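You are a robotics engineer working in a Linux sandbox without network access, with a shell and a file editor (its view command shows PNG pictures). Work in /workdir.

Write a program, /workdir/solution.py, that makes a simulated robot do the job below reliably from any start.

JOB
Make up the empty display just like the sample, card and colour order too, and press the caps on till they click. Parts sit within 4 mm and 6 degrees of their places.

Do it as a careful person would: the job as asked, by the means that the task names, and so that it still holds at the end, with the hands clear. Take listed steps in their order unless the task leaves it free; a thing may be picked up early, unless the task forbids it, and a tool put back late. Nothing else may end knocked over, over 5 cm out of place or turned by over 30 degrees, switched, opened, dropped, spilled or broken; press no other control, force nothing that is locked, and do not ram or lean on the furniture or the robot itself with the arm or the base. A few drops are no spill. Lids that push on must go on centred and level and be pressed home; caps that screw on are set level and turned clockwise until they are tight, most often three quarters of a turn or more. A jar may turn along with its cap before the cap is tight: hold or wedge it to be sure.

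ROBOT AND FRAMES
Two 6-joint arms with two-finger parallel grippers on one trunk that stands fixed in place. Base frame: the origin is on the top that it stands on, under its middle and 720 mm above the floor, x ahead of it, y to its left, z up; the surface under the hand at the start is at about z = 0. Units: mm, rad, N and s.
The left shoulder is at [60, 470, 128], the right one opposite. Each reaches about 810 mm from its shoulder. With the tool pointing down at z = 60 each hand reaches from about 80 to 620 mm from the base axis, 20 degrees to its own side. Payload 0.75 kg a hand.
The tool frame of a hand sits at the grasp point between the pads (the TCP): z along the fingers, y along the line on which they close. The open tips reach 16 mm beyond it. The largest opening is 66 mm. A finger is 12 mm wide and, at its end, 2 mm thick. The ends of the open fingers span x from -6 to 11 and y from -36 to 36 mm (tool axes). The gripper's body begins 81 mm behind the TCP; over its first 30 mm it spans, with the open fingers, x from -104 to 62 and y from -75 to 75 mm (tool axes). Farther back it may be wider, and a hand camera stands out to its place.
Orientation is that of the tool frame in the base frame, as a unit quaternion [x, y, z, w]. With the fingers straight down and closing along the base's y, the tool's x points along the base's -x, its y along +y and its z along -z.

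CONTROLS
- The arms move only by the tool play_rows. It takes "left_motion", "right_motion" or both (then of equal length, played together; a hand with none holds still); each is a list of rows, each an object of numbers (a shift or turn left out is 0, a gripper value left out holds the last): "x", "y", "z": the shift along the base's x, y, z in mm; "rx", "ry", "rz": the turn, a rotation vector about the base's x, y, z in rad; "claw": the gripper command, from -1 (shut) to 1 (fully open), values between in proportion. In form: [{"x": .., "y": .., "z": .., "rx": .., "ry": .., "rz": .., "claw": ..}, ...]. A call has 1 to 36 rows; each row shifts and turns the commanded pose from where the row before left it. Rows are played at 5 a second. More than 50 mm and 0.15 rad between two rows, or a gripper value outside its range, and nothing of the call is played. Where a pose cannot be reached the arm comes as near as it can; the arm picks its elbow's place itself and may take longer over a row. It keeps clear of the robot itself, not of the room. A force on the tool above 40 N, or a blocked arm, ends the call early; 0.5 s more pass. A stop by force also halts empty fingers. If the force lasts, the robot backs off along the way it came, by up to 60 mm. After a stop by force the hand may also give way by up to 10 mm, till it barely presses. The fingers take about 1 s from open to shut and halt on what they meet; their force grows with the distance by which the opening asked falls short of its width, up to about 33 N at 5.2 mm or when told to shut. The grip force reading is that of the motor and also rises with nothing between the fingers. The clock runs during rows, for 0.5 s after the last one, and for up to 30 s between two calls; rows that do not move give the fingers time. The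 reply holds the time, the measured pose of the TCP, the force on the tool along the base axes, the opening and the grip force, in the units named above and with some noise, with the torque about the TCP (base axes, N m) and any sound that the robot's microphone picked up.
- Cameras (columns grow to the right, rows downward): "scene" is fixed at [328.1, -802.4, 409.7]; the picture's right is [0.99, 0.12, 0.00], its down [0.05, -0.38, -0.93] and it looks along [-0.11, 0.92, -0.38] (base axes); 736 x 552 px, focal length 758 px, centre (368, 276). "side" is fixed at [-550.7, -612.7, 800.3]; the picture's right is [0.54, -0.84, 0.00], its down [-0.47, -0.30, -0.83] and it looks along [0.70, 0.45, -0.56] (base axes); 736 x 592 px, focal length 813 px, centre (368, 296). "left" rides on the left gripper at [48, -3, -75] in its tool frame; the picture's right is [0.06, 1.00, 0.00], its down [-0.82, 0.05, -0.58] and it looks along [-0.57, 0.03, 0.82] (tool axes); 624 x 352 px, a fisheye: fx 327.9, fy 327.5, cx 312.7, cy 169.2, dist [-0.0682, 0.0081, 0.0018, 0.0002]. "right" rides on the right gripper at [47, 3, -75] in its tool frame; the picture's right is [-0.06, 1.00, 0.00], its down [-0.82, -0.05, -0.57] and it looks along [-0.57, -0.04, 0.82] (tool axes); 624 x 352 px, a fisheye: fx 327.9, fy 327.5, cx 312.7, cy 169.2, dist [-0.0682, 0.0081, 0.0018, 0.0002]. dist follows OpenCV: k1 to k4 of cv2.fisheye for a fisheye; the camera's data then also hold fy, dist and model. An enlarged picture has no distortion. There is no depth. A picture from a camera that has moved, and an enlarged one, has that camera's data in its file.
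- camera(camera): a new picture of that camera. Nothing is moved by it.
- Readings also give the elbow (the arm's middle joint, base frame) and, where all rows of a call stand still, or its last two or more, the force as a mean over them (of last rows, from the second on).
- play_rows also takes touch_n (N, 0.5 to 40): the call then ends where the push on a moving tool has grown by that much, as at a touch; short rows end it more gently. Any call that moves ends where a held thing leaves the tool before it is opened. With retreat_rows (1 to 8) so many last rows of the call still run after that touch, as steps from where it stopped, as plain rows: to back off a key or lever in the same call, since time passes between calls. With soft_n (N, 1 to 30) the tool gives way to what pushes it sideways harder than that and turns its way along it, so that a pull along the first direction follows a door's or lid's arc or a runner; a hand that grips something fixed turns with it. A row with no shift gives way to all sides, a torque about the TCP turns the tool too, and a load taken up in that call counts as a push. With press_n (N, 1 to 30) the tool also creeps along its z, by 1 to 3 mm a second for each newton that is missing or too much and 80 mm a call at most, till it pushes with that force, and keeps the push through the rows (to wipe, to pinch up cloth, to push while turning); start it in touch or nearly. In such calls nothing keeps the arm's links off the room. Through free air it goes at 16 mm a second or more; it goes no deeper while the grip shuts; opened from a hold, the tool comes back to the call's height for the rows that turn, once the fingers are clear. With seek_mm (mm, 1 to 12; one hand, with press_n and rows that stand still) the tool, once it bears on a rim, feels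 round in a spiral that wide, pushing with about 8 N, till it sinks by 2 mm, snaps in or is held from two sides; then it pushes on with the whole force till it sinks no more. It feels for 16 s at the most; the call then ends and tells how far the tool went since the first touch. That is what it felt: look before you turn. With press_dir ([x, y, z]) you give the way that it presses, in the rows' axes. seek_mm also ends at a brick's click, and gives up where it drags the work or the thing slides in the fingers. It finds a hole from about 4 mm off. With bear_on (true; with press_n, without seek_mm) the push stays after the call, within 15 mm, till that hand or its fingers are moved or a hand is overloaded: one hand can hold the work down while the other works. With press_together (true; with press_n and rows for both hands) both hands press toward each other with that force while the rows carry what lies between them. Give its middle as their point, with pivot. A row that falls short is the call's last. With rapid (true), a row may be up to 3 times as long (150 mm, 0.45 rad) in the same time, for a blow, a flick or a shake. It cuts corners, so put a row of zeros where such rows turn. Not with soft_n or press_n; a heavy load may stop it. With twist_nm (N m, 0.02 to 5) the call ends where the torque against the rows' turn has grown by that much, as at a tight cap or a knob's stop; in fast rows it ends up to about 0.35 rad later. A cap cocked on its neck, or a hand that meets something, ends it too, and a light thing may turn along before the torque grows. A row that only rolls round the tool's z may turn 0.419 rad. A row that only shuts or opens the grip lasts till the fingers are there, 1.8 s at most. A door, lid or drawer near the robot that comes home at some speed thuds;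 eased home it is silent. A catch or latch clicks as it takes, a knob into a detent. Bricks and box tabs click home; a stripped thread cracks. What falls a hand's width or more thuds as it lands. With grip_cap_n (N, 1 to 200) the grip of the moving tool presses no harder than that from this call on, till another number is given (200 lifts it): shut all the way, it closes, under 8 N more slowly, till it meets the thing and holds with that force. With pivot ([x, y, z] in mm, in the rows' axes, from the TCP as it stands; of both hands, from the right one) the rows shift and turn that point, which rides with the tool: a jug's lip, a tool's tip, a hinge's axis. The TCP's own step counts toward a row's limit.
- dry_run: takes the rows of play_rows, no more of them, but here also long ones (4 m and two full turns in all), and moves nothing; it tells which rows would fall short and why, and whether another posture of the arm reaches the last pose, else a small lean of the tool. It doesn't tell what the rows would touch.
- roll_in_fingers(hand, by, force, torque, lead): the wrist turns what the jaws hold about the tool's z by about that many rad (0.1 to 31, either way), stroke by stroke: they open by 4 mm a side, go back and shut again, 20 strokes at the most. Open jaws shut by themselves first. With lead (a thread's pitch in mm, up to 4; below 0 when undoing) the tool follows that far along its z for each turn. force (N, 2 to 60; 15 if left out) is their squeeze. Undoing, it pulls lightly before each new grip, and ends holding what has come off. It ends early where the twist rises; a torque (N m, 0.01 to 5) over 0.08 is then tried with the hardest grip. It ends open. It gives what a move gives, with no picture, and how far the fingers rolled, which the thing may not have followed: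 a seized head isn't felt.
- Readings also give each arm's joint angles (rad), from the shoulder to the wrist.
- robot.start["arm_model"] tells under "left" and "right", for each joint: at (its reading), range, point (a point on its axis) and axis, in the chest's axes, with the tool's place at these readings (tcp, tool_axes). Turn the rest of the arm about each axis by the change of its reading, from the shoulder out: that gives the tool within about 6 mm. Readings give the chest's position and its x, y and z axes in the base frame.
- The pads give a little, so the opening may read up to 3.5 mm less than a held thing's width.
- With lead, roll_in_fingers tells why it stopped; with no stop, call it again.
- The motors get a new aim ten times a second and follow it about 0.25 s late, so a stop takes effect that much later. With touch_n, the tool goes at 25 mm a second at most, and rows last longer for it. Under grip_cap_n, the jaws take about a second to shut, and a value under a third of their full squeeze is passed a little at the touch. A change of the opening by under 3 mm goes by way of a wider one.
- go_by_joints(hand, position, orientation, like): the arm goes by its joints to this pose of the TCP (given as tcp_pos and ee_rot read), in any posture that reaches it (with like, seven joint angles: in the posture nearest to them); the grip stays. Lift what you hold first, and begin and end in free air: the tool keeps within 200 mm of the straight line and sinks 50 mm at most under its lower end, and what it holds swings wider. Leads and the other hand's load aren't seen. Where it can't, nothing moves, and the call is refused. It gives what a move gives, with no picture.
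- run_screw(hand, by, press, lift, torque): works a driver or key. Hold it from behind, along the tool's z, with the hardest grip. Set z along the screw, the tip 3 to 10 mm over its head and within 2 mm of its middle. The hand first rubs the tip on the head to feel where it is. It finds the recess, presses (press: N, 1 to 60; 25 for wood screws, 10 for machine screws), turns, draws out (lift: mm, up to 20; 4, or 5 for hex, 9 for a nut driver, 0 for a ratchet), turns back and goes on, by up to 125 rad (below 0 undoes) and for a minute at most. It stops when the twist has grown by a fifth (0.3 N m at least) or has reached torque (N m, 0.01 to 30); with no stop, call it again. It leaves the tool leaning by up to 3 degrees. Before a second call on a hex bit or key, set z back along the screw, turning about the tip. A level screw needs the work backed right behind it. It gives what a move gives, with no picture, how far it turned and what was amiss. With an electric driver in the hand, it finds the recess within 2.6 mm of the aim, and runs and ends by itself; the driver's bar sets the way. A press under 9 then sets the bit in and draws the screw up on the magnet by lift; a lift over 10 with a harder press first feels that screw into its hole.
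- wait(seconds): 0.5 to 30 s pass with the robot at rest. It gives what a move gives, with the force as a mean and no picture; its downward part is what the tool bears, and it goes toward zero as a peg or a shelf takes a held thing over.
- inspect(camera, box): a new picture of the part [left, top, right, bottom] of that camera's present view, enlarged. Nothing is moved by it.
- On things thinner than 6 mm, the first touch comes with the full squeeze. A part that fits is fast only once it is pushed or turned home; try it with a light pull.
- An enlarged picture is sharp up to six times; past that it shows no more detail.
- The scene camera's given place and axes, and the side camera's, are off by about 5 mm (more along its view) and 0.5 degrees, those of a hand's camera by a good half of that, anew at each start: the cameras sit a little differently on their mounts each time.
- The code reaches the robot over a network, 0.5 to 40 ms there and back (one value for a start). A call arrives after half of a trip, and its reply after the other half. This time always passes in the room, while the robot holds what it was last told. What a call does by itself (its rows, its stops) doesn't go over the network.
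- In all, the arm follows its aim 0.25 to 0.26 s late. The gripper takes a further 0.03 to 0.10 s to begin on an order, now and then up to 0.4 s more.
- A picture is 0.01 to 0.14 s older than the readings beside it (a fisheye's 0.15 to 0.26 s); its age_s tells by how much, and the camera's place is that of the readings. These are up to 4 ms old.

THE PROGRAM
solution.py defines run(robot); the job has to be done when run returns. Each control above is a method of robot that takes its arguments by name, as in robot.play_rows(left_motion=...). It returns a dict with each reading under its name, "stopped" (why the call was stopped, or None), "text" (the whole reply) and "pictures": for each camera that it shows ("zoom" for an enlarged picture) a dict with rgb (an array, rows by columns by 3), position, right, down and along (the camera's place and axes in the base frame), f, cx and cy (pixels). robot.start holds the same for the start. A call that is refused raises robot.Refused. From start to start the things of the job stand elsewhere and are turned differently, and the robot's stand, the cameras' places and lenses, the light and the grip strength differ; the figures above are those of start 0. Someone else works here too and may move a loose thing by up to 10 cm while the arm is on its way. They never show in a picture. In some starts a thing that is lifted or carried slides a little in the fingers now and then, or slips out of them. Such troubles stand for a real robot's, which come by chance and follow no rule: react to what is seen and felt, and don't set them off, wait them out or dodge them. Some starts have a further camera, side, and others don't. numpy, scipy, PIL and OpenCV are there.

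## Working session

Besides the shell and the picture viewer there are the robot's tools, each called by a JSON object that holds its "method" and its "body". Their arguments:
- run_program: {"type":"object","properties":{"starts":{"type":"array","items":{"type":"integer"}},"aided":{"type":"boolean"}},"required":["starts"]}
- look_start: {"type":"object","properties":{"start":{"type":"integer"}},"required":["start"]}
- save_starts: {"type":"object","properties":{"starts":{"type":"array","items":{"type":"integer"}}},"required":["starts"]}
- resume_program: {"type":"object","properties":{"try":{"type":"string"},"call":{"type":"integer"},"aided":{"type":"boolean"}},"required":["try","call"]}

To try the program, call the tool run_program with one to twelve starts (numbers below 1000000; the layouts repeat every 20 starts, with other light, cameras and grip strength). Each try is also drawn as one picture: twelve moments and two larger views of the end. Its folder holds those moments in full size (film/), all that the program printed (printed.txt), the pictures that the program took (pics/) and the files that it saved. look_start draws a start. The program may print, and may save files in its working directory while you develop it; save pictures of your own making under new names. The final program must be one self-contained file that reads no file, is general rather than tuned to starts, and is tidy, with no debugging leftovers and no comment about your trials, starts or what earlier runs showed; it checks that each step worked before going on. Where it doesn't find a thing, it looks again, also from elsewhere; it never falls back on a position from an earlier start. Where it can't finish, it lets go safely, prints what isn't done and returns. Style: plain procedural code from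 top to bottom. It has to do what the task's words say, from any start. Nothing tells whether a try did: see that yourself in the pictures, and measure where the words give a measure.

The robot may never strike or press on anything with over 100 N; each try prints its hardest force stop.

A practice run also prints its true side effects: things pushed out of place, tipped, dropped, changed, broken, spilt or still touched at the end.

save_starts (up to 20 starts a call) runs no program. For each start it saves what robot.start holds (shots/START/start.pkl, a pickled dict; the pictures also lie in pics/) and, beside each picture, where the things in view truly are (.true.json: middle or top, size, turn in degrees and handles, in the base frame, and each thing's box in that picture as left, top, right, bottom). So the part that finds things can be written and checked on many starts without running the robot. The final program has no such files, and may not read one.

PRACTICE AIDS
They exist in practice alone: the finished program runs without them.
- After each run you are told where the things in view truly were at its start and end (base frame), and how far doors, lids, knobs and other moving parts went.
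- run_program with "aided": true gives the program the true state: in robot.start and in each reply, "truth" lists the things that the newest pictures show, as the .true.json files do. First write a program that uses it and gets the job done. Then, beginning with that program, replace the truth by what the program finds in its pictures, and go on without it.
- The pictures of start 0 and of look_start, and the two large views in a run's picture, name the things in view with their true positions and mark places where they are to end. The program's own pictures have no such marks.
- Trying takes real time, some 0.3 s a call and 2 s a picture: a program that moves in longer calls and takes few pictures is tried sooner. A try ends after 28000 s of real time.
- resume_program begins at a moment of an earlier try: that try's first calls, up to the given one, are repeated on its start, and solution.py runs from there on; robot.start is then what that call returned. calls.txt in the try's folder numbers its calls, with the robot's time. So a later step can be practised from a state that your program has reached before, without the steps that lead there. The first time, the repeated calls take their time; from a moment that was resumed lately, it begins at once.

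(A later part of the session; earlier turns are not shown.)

```bash
cd /workdir && cat src/c_vision.py src/d_find.py
```

```text
# ---------------------------------------------------------------- fitting shapes to pictures

WIDE = (80, 0, 544, 352)


def camera_pose(picture):
    axes = np.array([picture['right'], picture['down'], picture['along']], float).T
    return pose(Rotation.from_matrix(axes).as_matrix(), picture['position'])


def make_view(hand, picture):
    """A hand camera's picture with the calibrated camera pose and the grippers that may show in it."""
    q = joints(hand, camera_pose(picture) @ inv(arms[hand]['stated mount']))
    return dict(hand=hand, q=q, img=picture['rgb'].astype(np.float32), f=picture['f'],
                centre=np.array([picture['cx'], picture['cy']]), opening=arms[hand]['opening'], C=true_camera(hand, q), gradients={})


def project(view, Y):
    return Y[..., :2] / np.maximum(Y[..., 2:], 1e-3) * view['f'] + view['centre']


def sample(img, uv):
    grid = (uv - .5).astype(np.float32).reshape(len(uv), -1, 2)
    return cv2.remap(img, grid, None, cv2.INTER_LINEAR, borderMode=cv2.BORDER_REPLICATE).reshape(uv.shape[:-1] + (3,))


def in_sight(view, X, skip=None, margin=1.5):
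    """Which points lie in the picture, hidden neither by the fingers nor by a thing."""
    eye, mount = view['C'][:3, 3], arms[view['hand']]['mount']
    Y = apply(inv(view['C']), X)
    uv = project(view, Y)
    seen = (Y[:, 2] > 10) & np.all((uv > 5) & (uv < np.array(view['img'].shape[1::-1]) - 5), 1)
    for side in (-1, 1):
        seen[seen] = ~blocked(mount[:3, 3], apply(mount, Y[seen]), finger_hull(side, view['opening']), margin)
    rays = unit(X - eye)
    for thing in things.values():
        to_foot = thing['T'][:3, 3] - eye
        near = seen & (to_foot @ to_foot - (rays @ to_foot) ** 2 < SIZES[thing['kind']] ** 2)
        if thing['name'] != skip and near.any():
            back = inv(thing['T'])
            for shape in solids(thing):
                if not shape['clear']:
                    seen[near] &= ~blocked(apply(back, eye), apply(back, X[near]), shape['hull'], margin / 2)
    return seen


def edges(view, thing, T, gap_px):
    """The visible edge samples of a thing at the pose T, in its own frame."""
    eye = apply(inv(T), view['C'][:3, 3])
    gap = max(.8, gap_px * np.linalg.norm(eye - [0, 0, 25]) / view['f'])
    parts = [outline(shape, eye, gap) for shape in thing['shapes']]
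    E, owner = np.vstack(parts), np.repeat(np.arange(len(parts)), [len(part) for part in parts])
    seen = in_sight(view, apply(T, E[:, :3]), thing['name'])
    for k, shape in enumerate(thing['shapes']):
        if k and 'hull' in shape:
            seen &= (owner == k) | ~blocked(eye, E[:, :3], shape['hull'], .5)
    return E[seen]


def in_picture(view, T, E):
    """Places, inward normals and tangents of edge samples in the picture."""
    M = inv(view['C']) @ T
    Y = apply(M, E[:, :3])
    uv = project(view, Y)
    tangent = unit(project(view, Y + .05 * E[:, 3:6] @ M[:3, :3].T) - uv)
    normal = tangent[:, ::-1] * [1, -1]
    inward = project(view, Y + .05 * E[:, 6:9] @ M[:3, :3].T) - uv
    return uv, normal * np.where(np.sum(inward * normal, 1) < 0, -1, 1)[:, None], tangent


def picture_motion(view, T, E, frame):
    """How edge samples move in the picture with a small twist about the frame: samples x 2 x 6."""
    X = apply(inv(frame) @ T, E[:, :3])
    M = inv(view['C']) @ frame
    Y = apply(M, X)
    G = view['f'] / Y[:, 2, None, None] * (M[:2, :3] - (Y[:, :2] / Y[:, 2:])[:, :, None] * M[2, :3])
    return np.concatenate([G, np.cross(X[:, None], G)], -1)


def nearest_edges(view, T, E, reach):
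    """For each sample the best edge point along its normal, the normal and a weight."""
    uv, normal, tangent = in_picture(view, T, E)
    steps = np.arange(-reach - 1.5, reach + 1.6, .5)
    strip = uv[:, None, None] + steps[:, None, None] * normal[:, None, None] + np.array([-1.5, 0, 1.5])[:, None] * tangent[:, None, None]
    colours = sample(view['img'], strip).mean(2)
    change, steps = colours[:, 4:] - colours[:, :-4], steps[2:-2]
    size = np.linalg.norm(change, axis=2)
    right_way = np.einsum('nsc,nc->ns', change, E[:, 9:]) > -.03 * size
    peak = (size[:, 1:-1] >= size[:, :-2]) & (size[:, 1:-1] > size[:, 2:]) & right_way[:, 1:-1]
    score = peak * np.sqrt(size[:, 1:-1]) * np.exp(-.5 * (steps[1:-1] / reach) ** 2)
    k = score.argmax(1) + 1
    a, b, c = (size[np.arange(len(E)), k + d] for d in (-1, 0, 1))
    offset = steps[k] + .25 * np.clip((a - c) / (a - 2 * b + c - 1e-6), -1, 1)
    return uv + offset[:, None] * normal, normal, np.clip((b - 6) / 30, 0, 1) * (score.max(1) > 0)


def gradients(view, step):
    """The picture's colour gradients on a grid of this step."""
    if step not in view['gradients']:
        small = cv2.GaussianBlur(cv2.resize(view['img'], None, fx=1 / step, fy=1 / step, interpolation=cv2.INTER_AREA), (0, 0), .9)
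        both = np.array([cv2.Sobel(small, cv2.CV_32F, *d).transpose(2, 0, 1) / 4 for d in ((1, 0), (0, 1))], np.float16)
        view['gradients'][step] = np.pad(both, ((0, 0), (0, 0), (17, 17), (17, 17)))
    return view['gradients'][step]


def edge_maps(view, T, E, step):
    """Around each sample, on a grid of 33 x 33 steps, how much the picture looks like its edge."""
    uv, normal, _ = in_picture(view, T, E)
    both = gradients(view, step)
    patches = np.array([both[:, :, v + 1:v + 34, u + 1:u + 34] for u, v in (uv / step).astype(int)], np.float32).swapaxes(2, 3).swapaxes(3, 4)
    across = np.einsum('ndvuc,nd->ncuv', patches, normal.astype(np.float32))
    power = np.sum(across ** 2, 1)
    aligned = (power / (np.einsum('ndvuc,ndvuc->nuv', patches, patches) + 1e-3)) ** 2
    return (np.einsum('ncuv,nc->nuv', across, E[:, 9:].astype(np.float32)) >= 0) * aligned ** 2 * power / (power + 40)


def rough_fit(thing, views, T, frame, spread):
    """The pose near T at which the outline meets the most edges, by a random search."""
    maps, motions = [], []
    for view in views:
        E = edges(view, thing, T, 8)
        E = E[::len(E) * len(views) // 200 + 1]
        if len(E) > 3:
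            motion = picture_motion(view, T, E, frame) * spread
            step = 1.5 ** max(0, round(np.log(np.sqrt(np.mean(np.sum(motion ** 2, 2))) / 6) / np.log(1.5)))
            maps.append(edge_maps(view, T, E, step))
            motions.append(motion / step)
    if not maps:
        return T
    maps, motions = np.concatenate(maps), np.concatenate(motions).astype(np.float32)
    random = np.random.default_rng(0)
    guesses = np.zeros((1, 6))
    for width, count in ((1.2, 3000), (.4, 900), (.15, 500), (.06, 300)):
        guesses = np.r_[guesses, guesses[np.arange(count) % len(guesses)] + width * random.normal(size=(count, 6))]
        u, v = ((motions[:, k] @ guesses.T.astype(np.float32) + 16.5).clip(0, 32).astype(np.int32) for k in (0, 1))
        score = maps.take(u * 33 + v + np.arange(len(maps))[:, None] * 33 ** 2).mean(0) - .003 * np.sum(guesses ** 2, 1)
        guesses = guesses[np.argsort(-score)[:30]]
    return frame @ twist(guesses[0] * spread) @ inv(frame) @ T


def fit(thing, views, spread, frame=None, start=None):
    """Fit a thing's pose to its edges; spread tells how far it may be shifted and turned about the frame.

    Gives the pose, the share of edge samples that were found, their count and the pose's information matrix.
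    """
    start = thing['T'] if start is None else start
    frame, spread = start if frame is None else frame, np.array(spread, float)
    T = rough_fit(thing, views, rough_fit(thing, views, start, frame, spread), frame, spread / 4)
    for reach in (5, 3, 2):
        seen = [(view, E, *nearest_edges(view, T, E, reach)) for view in views for E in [edges(view, thing, T, 4)] if len(E)]
        if not seen:
            return dict(T=start, share=0., count=0, information=np.zeros((6, 6)))
        weight = np.concatenate([s[4] for s in seen])
        for scale in reach * np.array([.6, .35, .25, .2]):
            miss = np.concatenate([np.sum((in_picture(view, T, E)[0] - found) * normal, 1) for view, E, found, normal, _ in seen])
            J = np.concatenate([np.einsum('ni,nij->nj', normal, picture_motion(view, T, E, frame)) for view, E, _, normal, _ in seen])
            w = weight / (1 + (miss / scale) ** 2) ** 2 / (3 * scale) ** 2
            information = J.T @ (J * w[:, None])
            pull = J.T @ (w * miss) + untwist(inv(frame) @ T @ inv(start) @ frame) / spread ** 2
            T = frame @ twist(-np.linalg.solve(information + np.diag(spread ** -2), pull)) @ inv(frame) @ T
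    return dict(T=T, share=np.mean((abs(miss) < 1) & (weight > .1)), count=len(miss), information=information)


# ---------------------------------------------------------------- finding things on the table

CELL = 3.


def colour_terms(rgb):
    """Lightness, warmth and greenness, as logarithms."""
    return np.log(rgb + 12.) @ np.array([[1 / 3, 1, -.5], [1 / 3, 0, 1], [1 / 3, -1, -.5]], np.float32)


def table_colour(view):
    if 'table' not in view:
        x, y = np.meshgrid(np.arange(60, 560, 8.), np.arange(-480, 480, 8.))
        X = np.c_[x.ravel(), y.ravel(), 0 * x.ravel()]
        X = X[in_sight(view, X, margin=6)]
        uv = project(view, apply(inv(view['C']), X)) if len(X) > 50 else np.mgrid[10:600:20, 10:300:20].reshape(2, -1).T
        view['table'] = np.median(colour_terms(sample(view['img'], uv)), 0)
    return view['table']


def colours_at(views, X, skip=None):
    """The colours of points against the table's, as the median of the views that show them; nan where none does."""
    colours = np.full((len(views), len(X), 3), np.inf, np.float32)
    for row, view in zip(colours, views):
        seen = in_sight(view, X, skip, 4)
        if seen.any():
            uv = project(view, apply(inv(view['C']), X[seen]))
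            uv = np.pad(uv, ((0, -len(uv) % 100), (0, 0))).reshape(-1, 100, 2)
            row[seen] = colour_terms(sample(view['img'], uv).reshape(-1, 3)[:seen.sum()]) - table_colour(view)
    count = np.isfinite(colours[:, :, 0]).sum(0)
    colours.sort(0)
    middle = (colours[(count - 1) // 2, np.arange(len(X))] + colours[count // 2, np.arange(len(X))]) / 2
    return np.where(count[:, None] > 0, middle, np.nan)


def top_view(views, z, area, skip=None):
    X = np.moveaxis(np.mgrid[area[0]:area[1]:CELL, area[2]:area[3]:CELL, z:z + 1], 0, -1)[:, :, 0].astype(float)
    return X, colours_at(views, X.reshape(-1, 3), skip).reshape(X.shape)


TABLE = (-10, 730, -540, 480)
# For each thing: the height of its top, its length and width there, and the turns that look different.
FOOTPRINTS = {'block': (34, 200, 85, 2 * np.pi), 'sample': (34, 200, 85, 2 * np.pi), 'cone rack': (28, 90, 90, np.pi / 2),
              'tube rack': (30, 95, 95, np.pi / 2), 'holder': (24, 140, 44, np.pi), 'cap': (14, 24, 24, .1)}
COLOURS = {'brown': (.3, .7, 0), 'pink': (.7, .25, -.5), 'white': (1., 0, 0), 'green': (.3, -.25, .55)}


def likeness(colours, look):
    """From 0 to 1, how much these colours are what is looked for."""
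    light, warm, green = np.moveaxis(np.nan_to_num(colours), -1, 0)
    if look in ('tube rack', 'white'):
        light = light - cv2.medianBlur((light * 80 + 100).clip(0, 255).astype(np.uint8), 61) / 80 + 1.25
        score = np.minimum(light / .45, 2 - np.maximum(abs(warm), abs(green)) / .16)
    elif look == 'pink':
        score = -green / .2 - .4
    elif look == 'green':
        score = green / .2 - .4
    else:
        score = np.minimum(warm / .2 - .5, 2 - abs(green) / .14)
    return score.clip(0, 1).astype(np.float32)


def edge_strength(colours, direction):
    """From 0 to 1, how clearly a top view changes along this direction."""
    gx, gy = (np.nan_to_num(np.gradient(colours, axis=k)) for k in (0, 1))
    along, across = (np.sum((gx * a + gy * b) ** 2, -1) for a, b in (direction, (direction[1], -direction[0])))
    return (along / (along + 4 * across + .002)).astype(np.float32)


def likely_places(kind, look, views, area, skip=None):
    """The poses at which a patch of the right colour and size lies on the table, best first."""
    z, length, width, period = FOOTPRINTS[kind]
    X, colours = top_view(views, z, area, skip)
    like = likeness(colours, look)
    half = int((np.hypot(length, width) / 2 + 14) / CELL)
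    grid = np.moveaxis(np.mgrid[-half:half + 1, -half:half + 1], 0, -1) * CELL
    yaws, scores = np.arange(0, min(period, np.pi), np.pi / 24), []
    for yaw in yaws:
        axes = turn('z', yaw)[:2, :2]
        off = abs(grid @ axes) - [length / 2, width / 2]
        inside, around = off.max(-1) < 0, abs(off.max(-1) - 8.5) < 5.5
        terms = [(like, inside / inside.sum() - around / around.sum())]
        for k in (0, 1) if kind == 'tube rack' else ():
            side = (abs(off[..., k]) < CELL) & (off[..., 1 - k] < 0)
            terms.append((edge_strength(colours, axes[:, k]), side / side.sum()))
        scores.append(sum(cv2.filter2D(image, -1, kernel, borderType=cv2.BORDER_CONSTANT) for image, kernel in terms))
    scores, places = np.array(scores), []
    if 'sample' in things:
        scores[:, apply(inv(things['sample']['T']), X)[..., 1] > 60] = 0
    for _ in range(3):
        k, i, j = np.unravel_index(scores.argmax(), scores.shape)
        if scores[k, i, j] > .2:
            places += [flat(*X[i, j, :2], yaws[k] + flip) for flip in np.arange(0, period, np.pi)]
        scores[:, np.linalg.norm(X - X[i, j], axis=-1) < width] = 0
    return places


def shapes_of(kind, look):
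    """The shapes to search with: a cap's outline takes its colour, and the card hides part of its holder."""
    if kind == 'cap':
        return [dict(SHAPES[kind][0], tint=TINTS[look])]
    return SHAPES[kind] + [box(122, 8, 24, 152, None)] * (kind == 'holder')


def best_views(views, T, skip=None):
    """The few views that show the surroundings of a place best."""
    around = apply(T, [(x, y, 35) for x in (-40, 0, 40) for y in (-30, 0, 30)])
    return sorted(views, key=lambda view: -in_sight(view, around, skip).mean() / np.linalg.norm(view['C'][:3, 3] - T[:3, 3]))[:5]


def find(name, kind, views, area=TABLE, spread=(6, 6, .5, .003, .003, .06), look=None):
    """Search the views for a thing that stands on the table; gives the best fit or None."""
    probe = dict(name=name, shapes=shapes_of(kind, look))
    fits = [fit(probe, best_views(views, T, name), spread, start=T) for T in likely_places(kind, look or kind, views, area, name)]
    best = max(fits, key=lambda f: f['share'] * f['count'] / (f['count'] + 40), default=None)
    return best if best and best['share'] > .4 and best['count'] > 20 else None


def sighting(view, name, found):
    """A thing's pose against a camera, with the weights of that measurement."""
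    M = inv(view['C']) @ found['T']
    across = np.zeros((6, 6))
    across[:3, :3] = across[3:, 3:] = M[:3, :3].T
    across[:3, 3:] = -M[:3, :3].T @ np.cross(np.eye(3), M[:3, 3])
    arm = across @ np.diag(np.repeat([.5, .002], 3) ** 2) @ across.T
    covariance = np.linalg.inv(2 * found['information'] + np.diag(np.repeat([50., .2], 3) ** -2)) + arm
    return dict(view=view, name=name, M=M, weights=np.linalg.cholesky(np.linalg.inv(covariance)).T)


def calibrate(sightings, views):
    """Find the joint offsets of both arms and the places of the things that explain the sightings."""
    names = sorted({s['name'] for s in sightings})
    which = np.array([names.index(s['name']) for s in sightings])
    left = np.array([s['view']['hand'] == 'left' for s in sightings])[:, None, None]
    q, back, weights = (np.array(a) for a in zip(*[(s['view']['q'], inv(s['M']), s['weights']) for s in sightings]))
    spread = np.tile(np.repeat([.04, 1.5, 1., .003], [6, 3, 3, 3]), 2)

    def misses(x):
        C = np.where(left, true_camera('left', q, x[:15]), true_camera('right', q, x[15:30]))
        miss = np.einsum('nij,nj->ni', weights, untwist(back @ inv(C) @ flat(*x[30:].reshape(-1, 3)[which].T)))
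        return np.r_[(miss / (1 + np.sum(miss ** 2, 1, keepdims=True) / 12) ** .33).ravel(), x[:30] / spread]

    places = [np.r_[things[n]['T'][:2, 3], yaw_of(things[n]['T'])] for n in names]
    x = np.concatenate([arms[hand]['errors'] for hand in HANDS] + places)
    x = least_squares(misses, x, x_scale=np.r_[spread, np.tile([10, 10, .05], len(names))], max_nfev=60).x
    arms['left']['errors'], arms['right']['errors'] = x[:15], x[15:30]
    for name, place in zip(names, x[30:].reshape(-1, 3)):
        place_thing(name, flat(*place))
    fitting = np.linalg.norm(misses(x)[:-30].reshape(-1, 6), axis=1) < 3
    for view in views:
        view['C'] = true_camera(view['hand'], view['q'])
        view['trusted'] = any(ok and s['view'] is view for s, ok in zip(sightings, fitting))
    log('calibrated', [int(v['trusted']) for v in views], len(sightings), fitting.sum()) #DEV


def first_calibration(views):
    """Calibrate roughly on the empty block, which each picture is searched for by itself."""
    found = [(view, find('block', 'block', [view], spread=(8, 8, 12, .04, .04, .06))) for view in views]
    found = [(view, f) for view, f in found if f and f['share'] > .6 and f['count'] > 70]
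    if len(found) < 2:
        return False
    marks = np.array([apply(f['T'], [[100, 0, 0], [-100, 0, 0]]).ravel() for _, f in found])
    agree = np.linalg.norm(marks[:, None] - marks, axis=2) < 130
    best = np.argmax(agree @ [f['share'] for _, f in found])
    add_thing('block', 'block', found[best][1]['T'])
    calibrate([sighting(view, 'block', f) for (view, f), ok in zip(found, agree[best]) if ok], views)
    return True


def finer_calibration(views, spread):
    sightings = []
    for view in views:
        for name in FOOTPRINTS:
            if name in things:
                found = fit(things[name], [view], spread)
                if found['share'] > .55 and found['count'] > 40:
                    sightings.append(sighting(view, name, found))
    if sightings:
        calibrate(sightings, views)
```

```bash
cd /workdir && cat src/g_survey.py src/h_plan.py src/i_work.py src/y_run.py src/z_dev.py dev.py build.py t6.py t5.py
```

```text
# ---------------------------------------------------------------- the survey

# The hand camera's place and axes in the left tool; the right one is its mirror image.
CAMERA_PLACE = np.array([47.6, -2.8, -75.2])
CAMERA_AXES = np.array([[.0597, .9982, 0], [-.8175, .0489, -.5738], [-.5738, .0345, .8183]])
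# Edges of a finger that its camera sees, from the inner face outwards, each with the direction into the finger.
FINGER_EDGES = (((8.75, 3.07, 13.9), (13.96, 13.87, -11.55), (-1, 0, 0)), ((4.96, -.02, 16.76), (0, -.08, 16.68), (0, 1, 0)),
                ((-2.23, .06, 15.05), (-13.12, 3.05, -15.4), (0, 1, 0)))


def start_arms(start):
    for hand in HANDS:
        T, mirror = read_tool(start, hand), np.array([1, SIDE[hand], 1])
        axes = (CAMERA_AXES * mirror * [[SIDE[hand]], [1], [1]]).T
        arms[hand] = {'stated mount': inv(T) @ camera_pose(start['pictures'][hand]),
                      'mount': pose(Rotation.from_matrix(axes).as_matrix(), CAMERA_PLACE * mirror),
                      'errors': np.zeros(15), 'aim': joints(hand, T), 'band': np.array([-FRICTION_BAND, FRICTION_BAND]),
                      'way': np.ones(6), 'load': None, 'hold': None}
    note(start)


def measure_mount(hand, view):
    """Find where the camera sits against the fingers, which the view shows against the wall."""
    shapes = []
    for side in (-1, 1):
        mirror, gap = np.array([1, side, 1]), np.array([0, view['opening'] / 2, 0])
        shapes += [dict(form='line', ends=(np.array(edge[:2]) + gap) * mirror, inward=edge[2] * mirror, tint=DARK) for edge in FINGER_EDGES]
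    mount = arms[hand]['mount']
    found = fit(dict(name='fingers', shapes=shapes), [dict(view, opening=200.)], (1.5, 1.5, 3.5, .001, .001, .001), start=view['C'] @ inv(mount))
    log('mount', hand, found['share'], untwist(inv(mount) @ inv(found['T']) @ view['C'])) #DEV
    SHOW(dict(view, opening=200.), dict(name='fingers', shapes=shapes), found['T']) #DEV
    if found['share'] > .6:
        arms[hand]['mount'] = inv(found['T']) @ view['C']


def survey_views():
    views = []
    for hand in sorted(HANDS, key=lambda h: -SIDE[h] * true_tool(h)[1, 3]):
        park(hand)
    for hand in HANDS:
        if not job['mounts'].get(hand):
            travel(hand, mirrored(hand, WALL_VIEW), 66)
            measure_mount(hand, look(hand, (140, 60, 484, 290)))
            job['mounts'][hand] = True
        for posture in SURVEY:
            travel(hand, mirrored(hand, posture))
            views.append(look(hand))
        park(hand)
    return views


def colour_order(colours):
    """The colour names, each used once, that suit these four measured colours best."""
    costs = np.linalg.norm((np.nan_to_num(colours)[:, None] - list(COLOURS.values())) * [.4, 1, 1.5], axis=2)
    return [list(COLOURS)[k] for k in linear_sum_assignment(costs)[1]]


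def print_faces_front(views, T, name):
    """Whether the green heading of the card at T is on its -y face."""
    greenness = []
    for side in (-1, 1):
        facing = [view for view in views if side * unit(apply(inv(T), view['C'][:3, 3]) - [0, 0, 125])[1] > .25]
        X = apply(T, [(x, 2 * side, z) for x in np.linspace(-45, 45, 10) for z in (108, 118, 128, 138)])
        green = colours_at(facing, X, name)[:, 2] if facing else np.array([np.nan])
        greenness.append(np.nanmedian(green) if np.isfinite(green).any() else .1)
    log('print', name, greenness) #DEV
    return greenness[0] > greenness[1]


def survey():
    """Calibrate the arms, find everything and read the sample."""
    views = survey_views()
    if not first_calibration(views):
        raise Trouble('the empty display block was not found')
    for spread in ((12, 12, 8, .03, .03, .04), (4, 4, 3, .012, .012, .015), (2, 2, 2, .008, .008, .01)):
        for name in ('sample', 'cone rack', 'holder', 'tube rack'):
            found = name not in things and find(name, name, [view for view in views if view['trusted']] or views)
            log('find', name, found and (found['share'], found['count'])) #DEV
            if found:
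                add_thing(name, name, found['T'])
        if 'holder' in things and 'card' not in things:
            card = add_thing('card', 'card', things['holder']['T'] @ shift(z=6), on='holder')
        finer_calibration(views, spread)
    for name in ('sample', 'cone rack', 'holder', 'tube rack'):
        if name not in things:
            raise Trouble(f'the {name} was not found')
    card['T'] = fit(card, best_views(views, card['T'], 'card'), (1, 1, .5, .02, .005, .02))['T']
    if not print_faces_front(views, card['T'], 'card'):
        card['T'] = card['T'] @ turn('z', np.pi)
    sample_T = things['sample']['T']
    job['card turn'] = 0 if print_faces_front(views, sample_T @ shift(y=SLOT_Y, z=8), 'sample') else np.pi
    job['order'] = colour_order(colours_at(views, apply(sample_T, [(*at, 103) for at in HOLES]), 'sample'))
    for k, at in enumerate(RACK_PLACES):
        add_thing(f'tube {k + 1}', 'tube', things['tube rack']['T'] @ shift(*at, 5), on='tube rack')
    X = apply(things['cone rack']['T'], [(*at, z) for at in RACK_PLACES for z in np.linspace(60, 85, 6)])
    cones = np.nanmedian(colours_at(best_views(views, things['cone rack']['T']), X).reshape(4, 6, 3), 1)
    log('cones', cones.tolist(), job['order']) #DEV
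    for colour, at in zip(colour_order(cones), RACK_PLACES):
        add_thing(colour + ' cone', 'cone', things['cone rack']['T'] @ shift(*at, 6), on='cone rack')
    for colour in COLOURS:
        found = find(colour + ' cap', 'cap', views, look=colour)
        log('find', colour, found and (found['share'], found['count'])) #DEV
        if found:
            add_thing(colour + ' cap', 'cap', found['T'])['shapes'] = shapes_of('cap', colour)
    log('things', {n: t['T'][:3, 3].round(1).tolist() for n, t in things.items()}) #DEV


# ---------------------------------------------------------------- choosing grips

# For each kind of part: the height at which it is gripped, its width there, the squeeze, the leans of the tool
# that its camera can work with, how far it is lifted to come free and how far above its seat it starts to go in.
GRIPS = {'tube': dict(height=81, width=21.6, force=25, leans=range(-20, 61, 10), lift=42, entry=29),
         'cone': dict(height=79, width=11.6, force=6, leans=range(-20, 61, 10), lift=40, entry=92),
         'cap': dict(height=12.5, width=26, force=25, leans=range(-50, 41, 10), lift=45, entry=12),
         'card': dict(height=131, width=2, force=30, leans=range(-40, 41, 10), lift=36, entry=26)}
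HOVER = 45.
SPINS = turn('z', np.radians(np.arange(0, 360, 8.)))


def planned_hold(kind, lean):
    """A part's pose in the tool when the tool leans by this angle, the camera on its upper side."""
    return shift(*GRIP_POINT) @ turn('y', -np.pi - lean) @ shift(z=-GRIPS[kind]['height'])


def pose_costs(hand, tools, rises, opening, load=None, skip=()):
    """How awkward it is to pass straight up or down through these heights over each tool pose."""
    q = joints_for(hand, shift(z=np.array(rises, float))[:, None] @ tools)
    cost = strain(q).max(0) + .25 * np.sin(q[0, :, 3]) ** 2
    cost[abs(q[-1] - q[0]).max(-1) > 1.2] = np.inf
    able = np.isfinite(cost)
    if able.any():
        gap = clearance(hand, q[:, able], opening, load, skip, other_arm=False)
        wanted = np.minimum(8 + .3 * abs(np.array(rises) - rises[0]), 20)[:, None]
        cost[able] += np.where(gap.min(0) < 1.5, np.inf, np.max((1 - gap / wanted).clip(min=0) ** 2, 0) * 4)
    return cost


def best_pick(hand, part, hold):
    tools = part['T'] @ SPINS @ inv(hold)
    grip = GRIPS[part['kind']]
    cost = pose_costs(hand, tools, (0, 22, HOVER), grip['width'] + 17, skip=(part['name'],))
    return cost.min(), tools[cost.argmin()]


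def best_spin(hand, part, hold, seat):
    """The cost and the turn about its axis with which a held part is best brought down onto a seat."""
    grip = GRIPS[part['kind']]
    low = grip['entry'] - 66 if part['kind'] == 'cone' else 0
    cost = pose_costs(hand, seat @ SPINS @ inv(hold), (low, grip['entry'], grip['entry'] + 35), grip['width'] + 10, skip=(part['name'], part.get('seat on')))
    return cost.min(), SPINS[cost.argmin()]


def plan_move(part, seat):
    """The cheapest (cost, hand, tool pose for the pick) with which one hand takes a round part to its seat."""
    options = [(np.inf, None, None)]
    for hand in HANDS:
        for lean in np.radians(GRIPS[part['kind']]['leans']):
            hold = planned_hold(part['kind'], lean)
            cost, tool = best_pick(hand, part, hold)
            if np.isfinite(cost):
                options.append((cost + best_spin(hand, part, hold, seat)[0] + (lean - .1) ** 2, hand, tool))
    return min(options, key=lambda option: option[0])


# ---------------------------------------------------------------- handling the parts

STANDING = (4, 4, 1.2, .004, .004, .02)


def remeasure(view, name, spread, frame=None, least=.45):
    """Update a thing's pose from a view; tells whether it was seen where it should be."""
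    thing = things[name]
    found = fit(thing, [view], spread, frame)
    change = untwist(inv(thing['T']) @ found['T']) #DEV
    log('  fit', name, found['share'], found['count'], change * np.repeat([1, 57.3], 3)) #DEV
    SHOW(view, thing, found['T']) #DEV
    seen = found['share'] > least and found['count'] > 15
    if seen:
        place_thing(name, found['T'])
    return seen


def remeasure_held(hand, view):
    """Update how the load sits in the fingers; tells whether it is still there."""
    arm, tool = arms[hand], true_tool(hand, view['q'])
    place_thing(arm['load'], tool @ arm['hold'])
    seen = remeasure(view, arm['load'], (1.5, .6, 2, .015, .04, .01), tool @ shift(*GRIP_POINT))
    arm['hold'] = inv(tool) @ things[arm['load']]['T']
    return seen


def top_of(part):
    return apply(part['T'], [0, 0, GRIPS[part['kind']]['height']])


def pick(hand, part, tool):
    grip, arm, name = GRIPS[part['kind']], arms[hand], part['name']
    wanted = inv(part['T']) @ tool
    park(other(hand))
    travel(hand, joints_for(hand, shift(z=HOVER) @ tool), grip['width'] + 17)
    view = look_at(hand, top_of(part) - [0, 0, 20 * (part['kind'] != 'cap')])
    if part.get('on'):
        remeasure(view, part['on'], STANDING)
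    remeasure(view, name, (3, 3, 1, .003, .003, .001) if part['kind'] == 'cap' else (.5, .5, .5, .025, .025, .001))
    settle(hand, shift(z=14) @ part['T'] @ wanted, within=(1, 2))
    remeasure(look_at(hand, top_of(part)), name, (1, 1, 1, .003, .003, .001) if part['kind'] == 'cap' else (.5, .5, .7, .01, .01, .001))
    settle(hand, part['T'] @ wanted)
    reply = set_opening(hand, 0, grip_cap_n=grip['force'])
    reply = set_opening(hand, 0)
    log('gripped', name, arm['opening'], reply[hand + '_grip_force'])
    part['on'] = hand
    arm.update(load=name, hold=inv(true_tool(hand)) @ part['T'])
    remeasure_held(hand, look_at(hand, top_of(part)))
    glide(hand, shift(z=grip['lift']) @ true_tool(hand), step=12)
    log('lifted', arm['opening'])
    remeasure_held(hand, look_at(hand, top_of(part)))


def let_go(hand, part, on):
    set_opening(hand, GRIPS[part['kind']]['width'] + 10)
    arms[hand]['load'], part['on'] = None, on


def put(hand, part, seat_of, on):
    grip, arm, name = GRIPS[part['kind']], arms[hand], part['name']
    cost, spin = best_spin(hand, part, arm['hold'], seat_of())

    def tool_at(height):
        return seat_of() @ shift(z=height) @ spin @ inv(arm['hold'])

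    def miss():
        return untwist(inv(seat_of() @ spin) @ part['T']) * np.repeat([1, 57.3], 3)

    travel(hand, joints_for(hand, tool_at(grip['entry'] + 35)))
    for height in (35, 14, 4):
        if height < 35:
            settle(hand, tool_at(grip['entry'] + height), arm['hold'][:3, 3], (1, 2) if height > 5 else (.25, 1))
        view = look_at(hand, part['T'][:3, 3])
        remeasure(view, 'block', STANDING if height == 35 else (1, 1, .7, .003, .003, .006))
        if on != 'block':
            remeasure(view, on, (.3, .3, .3, .012, .012, .001))
        remeasure_held(hand, view)
        log('at', height, miss())
    settle(hand, tool_at(grip['entry'] + 2), arm['hold'][:3, 3], (.2, .8))
    for depth in {'tube': (4, 10, 18, 26), 'cone': (10, 30, 50, 64), 'cap': (3, 6, 10, 14, 20)}[part['kind']]:
        reply = nudge(hand, tool_at(grip['entry'] - depth), learn=False)
        log('in', depth, miss(), reply[hand + '_ft_force'], arm['opening'])
    if part['kind'] == 'cap':
        for force in (8, 15, 25):
            reply = play(hand, [arm['aim']] * 8, press_n=force, press_dir=[0, 0, -1])
            log('press', force, miss(), reply[hand + '_ft_force'], arm['opening'])
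        arm['aim'] = arm['q'] + arm['band'].mean(0)
    SHOW(look_at(hand, top_of(part)), part, part['T'])
    let_go(hand, part, on)
    log('released', miss())
    place_thing(name, seat_of())
    glide(hand, shift(z=HOVER) @ true_tool(hand))
    view = look_at(hand, top_of(part))
    remeasure(view, 'block', STANDING)
    remeasure(view, name, (.5, .5, 3, .012, .012, .001))


def run(robot):
    for store in (arms, things, job):
        store.clear()
    job.update(robot=robot, mounts={})
    start_arms(robot.start)
    survey()
    for k in (0, 1):
        colour, tube = job['order'][k], f'tube {k + 1}'
        for name, on, seat_of in ((tube, 'block', lambda: things['block']['T'] @ shift(*HOLES[k], 5)),
                                  (colour + ' cone', tube, lambda: things[tube]['T'] @ shift(z=2)),
                                  (colour + ' cap', tube, lambda: things[tube]['T'] @ shift(z=82))):
            things[name]['seat on'] = on if on != 'block' else None
            cost, hand, tool = plan_move(things[name], seat_of())
            log('PLAN', name, cost, hand, hand and np.degrees(np.arcsin(tool[2, 0])))
            if hand:
                pick(hand, things[name], tool)
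                put(hand, things[name], seat_of, on)


# ---------------------------------------------------------------- development harness
import pickle, time as _time, os as _os, traceback as _tb
VIEWS = []
RESUME = None
_log = open('log.txt', 'w')
_state = dict(n=0, t=0., shown=0)
np.set_printoptions(precision=2, suppress=True, linewidth=200)
def _fmt(a):
    if isinstance(a, (float, np.floating)): return '%.2f' % a
    if isinstance(a, (tuple, list)): return '(' + ' '.join(_fmt(b) for b in a) + ')'
    return str(a)
def log(*a):
    print('[%d %.0fs]' % (_state['n'], _state['t']), *map(_fmt, a), file=_log, flush=True)
def SHOW(view, thing, T, tag=''):
    im = np.clip(view['img'], 0, 255).astype(np.uint8)
    for th, P in (zip(thing, T) if isinstance(thing, list) else [(thing, T)]):
        E = edges(view, th, P, 7)
        for u in in_picture(view, P, E)[0] if len(E) else []:
            cv2.circle(im, tuple(np.round((u - .5) * 16).astype(int).tolist()), 16, (0, 255, 255), -1, cv2.LINE_AA, 4)
    _os.makedirs('dbg', exist_ok=True); _state['shown'] += 1
    name = '%04d_%03d_%s' % (_state['n'], _state['shown'], (tag or (thing[0] if isinstance(thing, list) else thing)['name']).replace(' ', ''))
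    cv2.putText(im, name, (5, 18), 0, .6, (255, 255, 0), 2)
    cv2.imwrite('dbg/%s.jpg' % name, im[..., ::-1], [1, 90])
class _Logged:
    def __init__(s, robot):
        s.robot, s.start, s.f = robot, robot.start, open('replies.pkl', 'wb'); s.Refused = robot.Refused; s.upto = 0
        if RESUME and type(robot).__name__ != 'Replay':
            s.old, s.upto = open('/workdir/runs/%s/replies.pkl' % RESUME[0], 'rb'), RESUME[1]; s.start = pickle.load(s.old)
        pickle.dump(s.start, s.f)
    def __getattr__(s, name):
        def call(**k):
            if _state['n'] < s.upto:
                n0, k0, r = pickle.load(s.old); assert n0 == name, ('resume diverged', _state['n'], n0, name)
            else: r = getattr(s.robot, name)(**k)
            _state['n'] += 1; _state['t'] = r.get('time', _state['t'])
            if type(s.robot).__name__ != 'Replay': pickle.dump((name, k, r), s.f); s.f.flush()
            del VIEWS[:-20]
            if r.get('stopped'): log('STOPPED', r['stopped'])
            for l in r['text'].split('\n'):
                if not l.startswith(('time', 'left_', 'right_', 'chest')) and name != 'inspect' and l.strip() and 'joints allow' not in l: log('TEXT', l[:300])
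            return r
        return call
_run = run
def run(robot):
    t = _time.time()
    try: _run(_Logged(robot))
    except Exception:
        log(_tb.format_exc()); print('CRASH', _tb.format_exc()[-400:])
    log('real', _time.time() - t, 'cpu', _time.process_time())
"offline helpers: K=load(); replay(K,'runs/NNN') re-runs the program on the logged replies"
import glob,pickle,sys,os,types,numpy as np,cv2,time
sys.path.insert(0,'/workdir')
from mont import mont
def load():
    os.makedirs('/workdir/v/rp',exist_ok=True);os.chdir('/workdir/v/rp');os.system('rm -rf dbg')
    m=types.ModuleType('core');src=''.join(open(f).read() for f in sorted(glob.glob('/workdir/src/[a-z]_*.py')))
    open('/workdir/v/core.py','w').write(src);exec(compile(src,'/workdir/v/core.py','exec'),m.__dict__);return m
class End(BaseException): pass
class Replay:
    replay=1;Refused=KeyError
    def __init__(s,d,upto=10**9): s.f=open(f'/workdir/runs/{d}/replies.pkl','rb');s.start=pickle.load(s.f);s.n=0;s.upto=upto
    def __getattr__(s,name):
        def call(**k):
            if s.n>=s.upto: raise End
            try: n,kk,r=pickle.load(s.f)
            except EOFError: raise End
            s.n+=1
            if n!=name: print('replay diverged at',s.n,name,n);raise End
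            return r
        return call
def replay(K,d,upto=10**9):
    try: K.run(Replay(d,upto))
    except End: pass
def replies(d):
    f=open(f'/workdir/runs/{d}/replies.pkl','rb');yield 'start',{},pickle.load(f)
    while True:
        try: yield pickle.load(f)
        except EOFError: return
"build.py [final] -> solution.py"
import glob,sys
final='final' in sys.argv
src=''.join(open(f).read() for f in sorted(glob.glob('/workdir/src/[a-%s]_*.py'%('y' if final else 'z'))))
if final: src=''.join(l for l in src.splitlines(True) if '#DEV' not in l)
compile(src,'s','exec');open('/workdir/solution.py','w').write(src);print(len(src.splitlines()),'lines')
from dev import *
K=load();d=sys.argv[1];a,b=int(sys.argv[2]),int(sys.argv[3])
K.start_arms(next(replies(d))[2]);cmd={h:K.links(h,K.arms[h]['aim'])[2] for h in K.HANDS};np.set_printoptions(precision=1,suppress=True,linewidth=200,formatter={'float':lambda x:'%6.1f'%x})
prev={};pa={}
for i,(n,k,r) in enumerate(replies(d)):
    if n!='play_rows': continue
    h='left' if 'left_motion' in k else 'right'
    for row in k[h+'_motion']:
        T=cmd[h];cmd[h]=K.pose(K.Rotation.from_rotvec([row['rx'],row['ry'],row['rz']]).as_matrix()@T[:3,:3],T[:3,3]+[row['x'],row['y'],row['z']])
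    q=K.joints(h,K.read_tool(r,h));aim=K.joints(h,cmd[h])
    if a<=i<=b: print(i,h[0],'daim',(aim-pa[h])*1e3,'dq',(q-prev[h])*1e3,'lag',(aim-q)*1e3)
    prev[h]=q;pa[h]=aim
print(q)
"planner feasibility on all layouts from truth"
from dev import *
K=load();os.chdir('/workdir');import truth
NM={'display block':'block','sample display':'sample','card holder':'holder','header card':'card'}
def world(i):
    K.things.clear();K.start_arms(truth.start(i));k=0
    for h in K.HANDS: K.arms[h]['q']=K.mirrored(h,K.PARK)
    for t in truth.truth(i):
        n=NM.get(t['name'],t['name']);kind=n if n in K.SHAPES else n.split()[-1]
        if n=='clear tube': k+=1;n=f'tube {k}'
        K.add_thing(n,kind,K.flat(*t['centre'][:2],np.radians(t['yaw']),t['foot_top_z'][0]))
    for r,c in (('tube rack','tube'),('cone rack','cone'),('holder','card')):
        P=[t for t in K.things.values() if t['kind']==c]
        if r not in K.things: K.add_thing(r,r,K.flat(*np.mean([p['T'][:2,3] for p in P],0),K.yaw_of(P[0]['T'])))
        for p in P: p['on']=r
    if 'sample' not in K.things: K.add_thing('sample','sample',K.flat(max(560,max(t['T'][0,3] for t in K.things.values())+110),-60,-np.pi/2))
if __name__=='__main__':
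  for i in range(20):
    world(i);t=time.time();out=[];B=K.things['block']['T'];order=list(K.COLOURS)
    for kind,z in (('tube',5),('cone',7),('cap',87)):
        for k in range(4):
            n=f'tube {k+1}' if kind=='tube' else order[k]+' '+kind
            if n not in K.things: out.append('?');continue
            p=K.things[n];p['seat on']=None if kind=='tube' else f'tube {k+1}';S=B@K.shift(*K.HOLES[k],z)
            c,h,T=K.plan_move(p,S);out.append('--' if not h else '%s%d(%.1f)'%(h[0],round(np.degrees(np.arcsin(T[2,0]))),c));p['T']=S;p['on']='block'
        out.append('|')
    print(i,*out,'%.0fs'%(time.time()-t))
```

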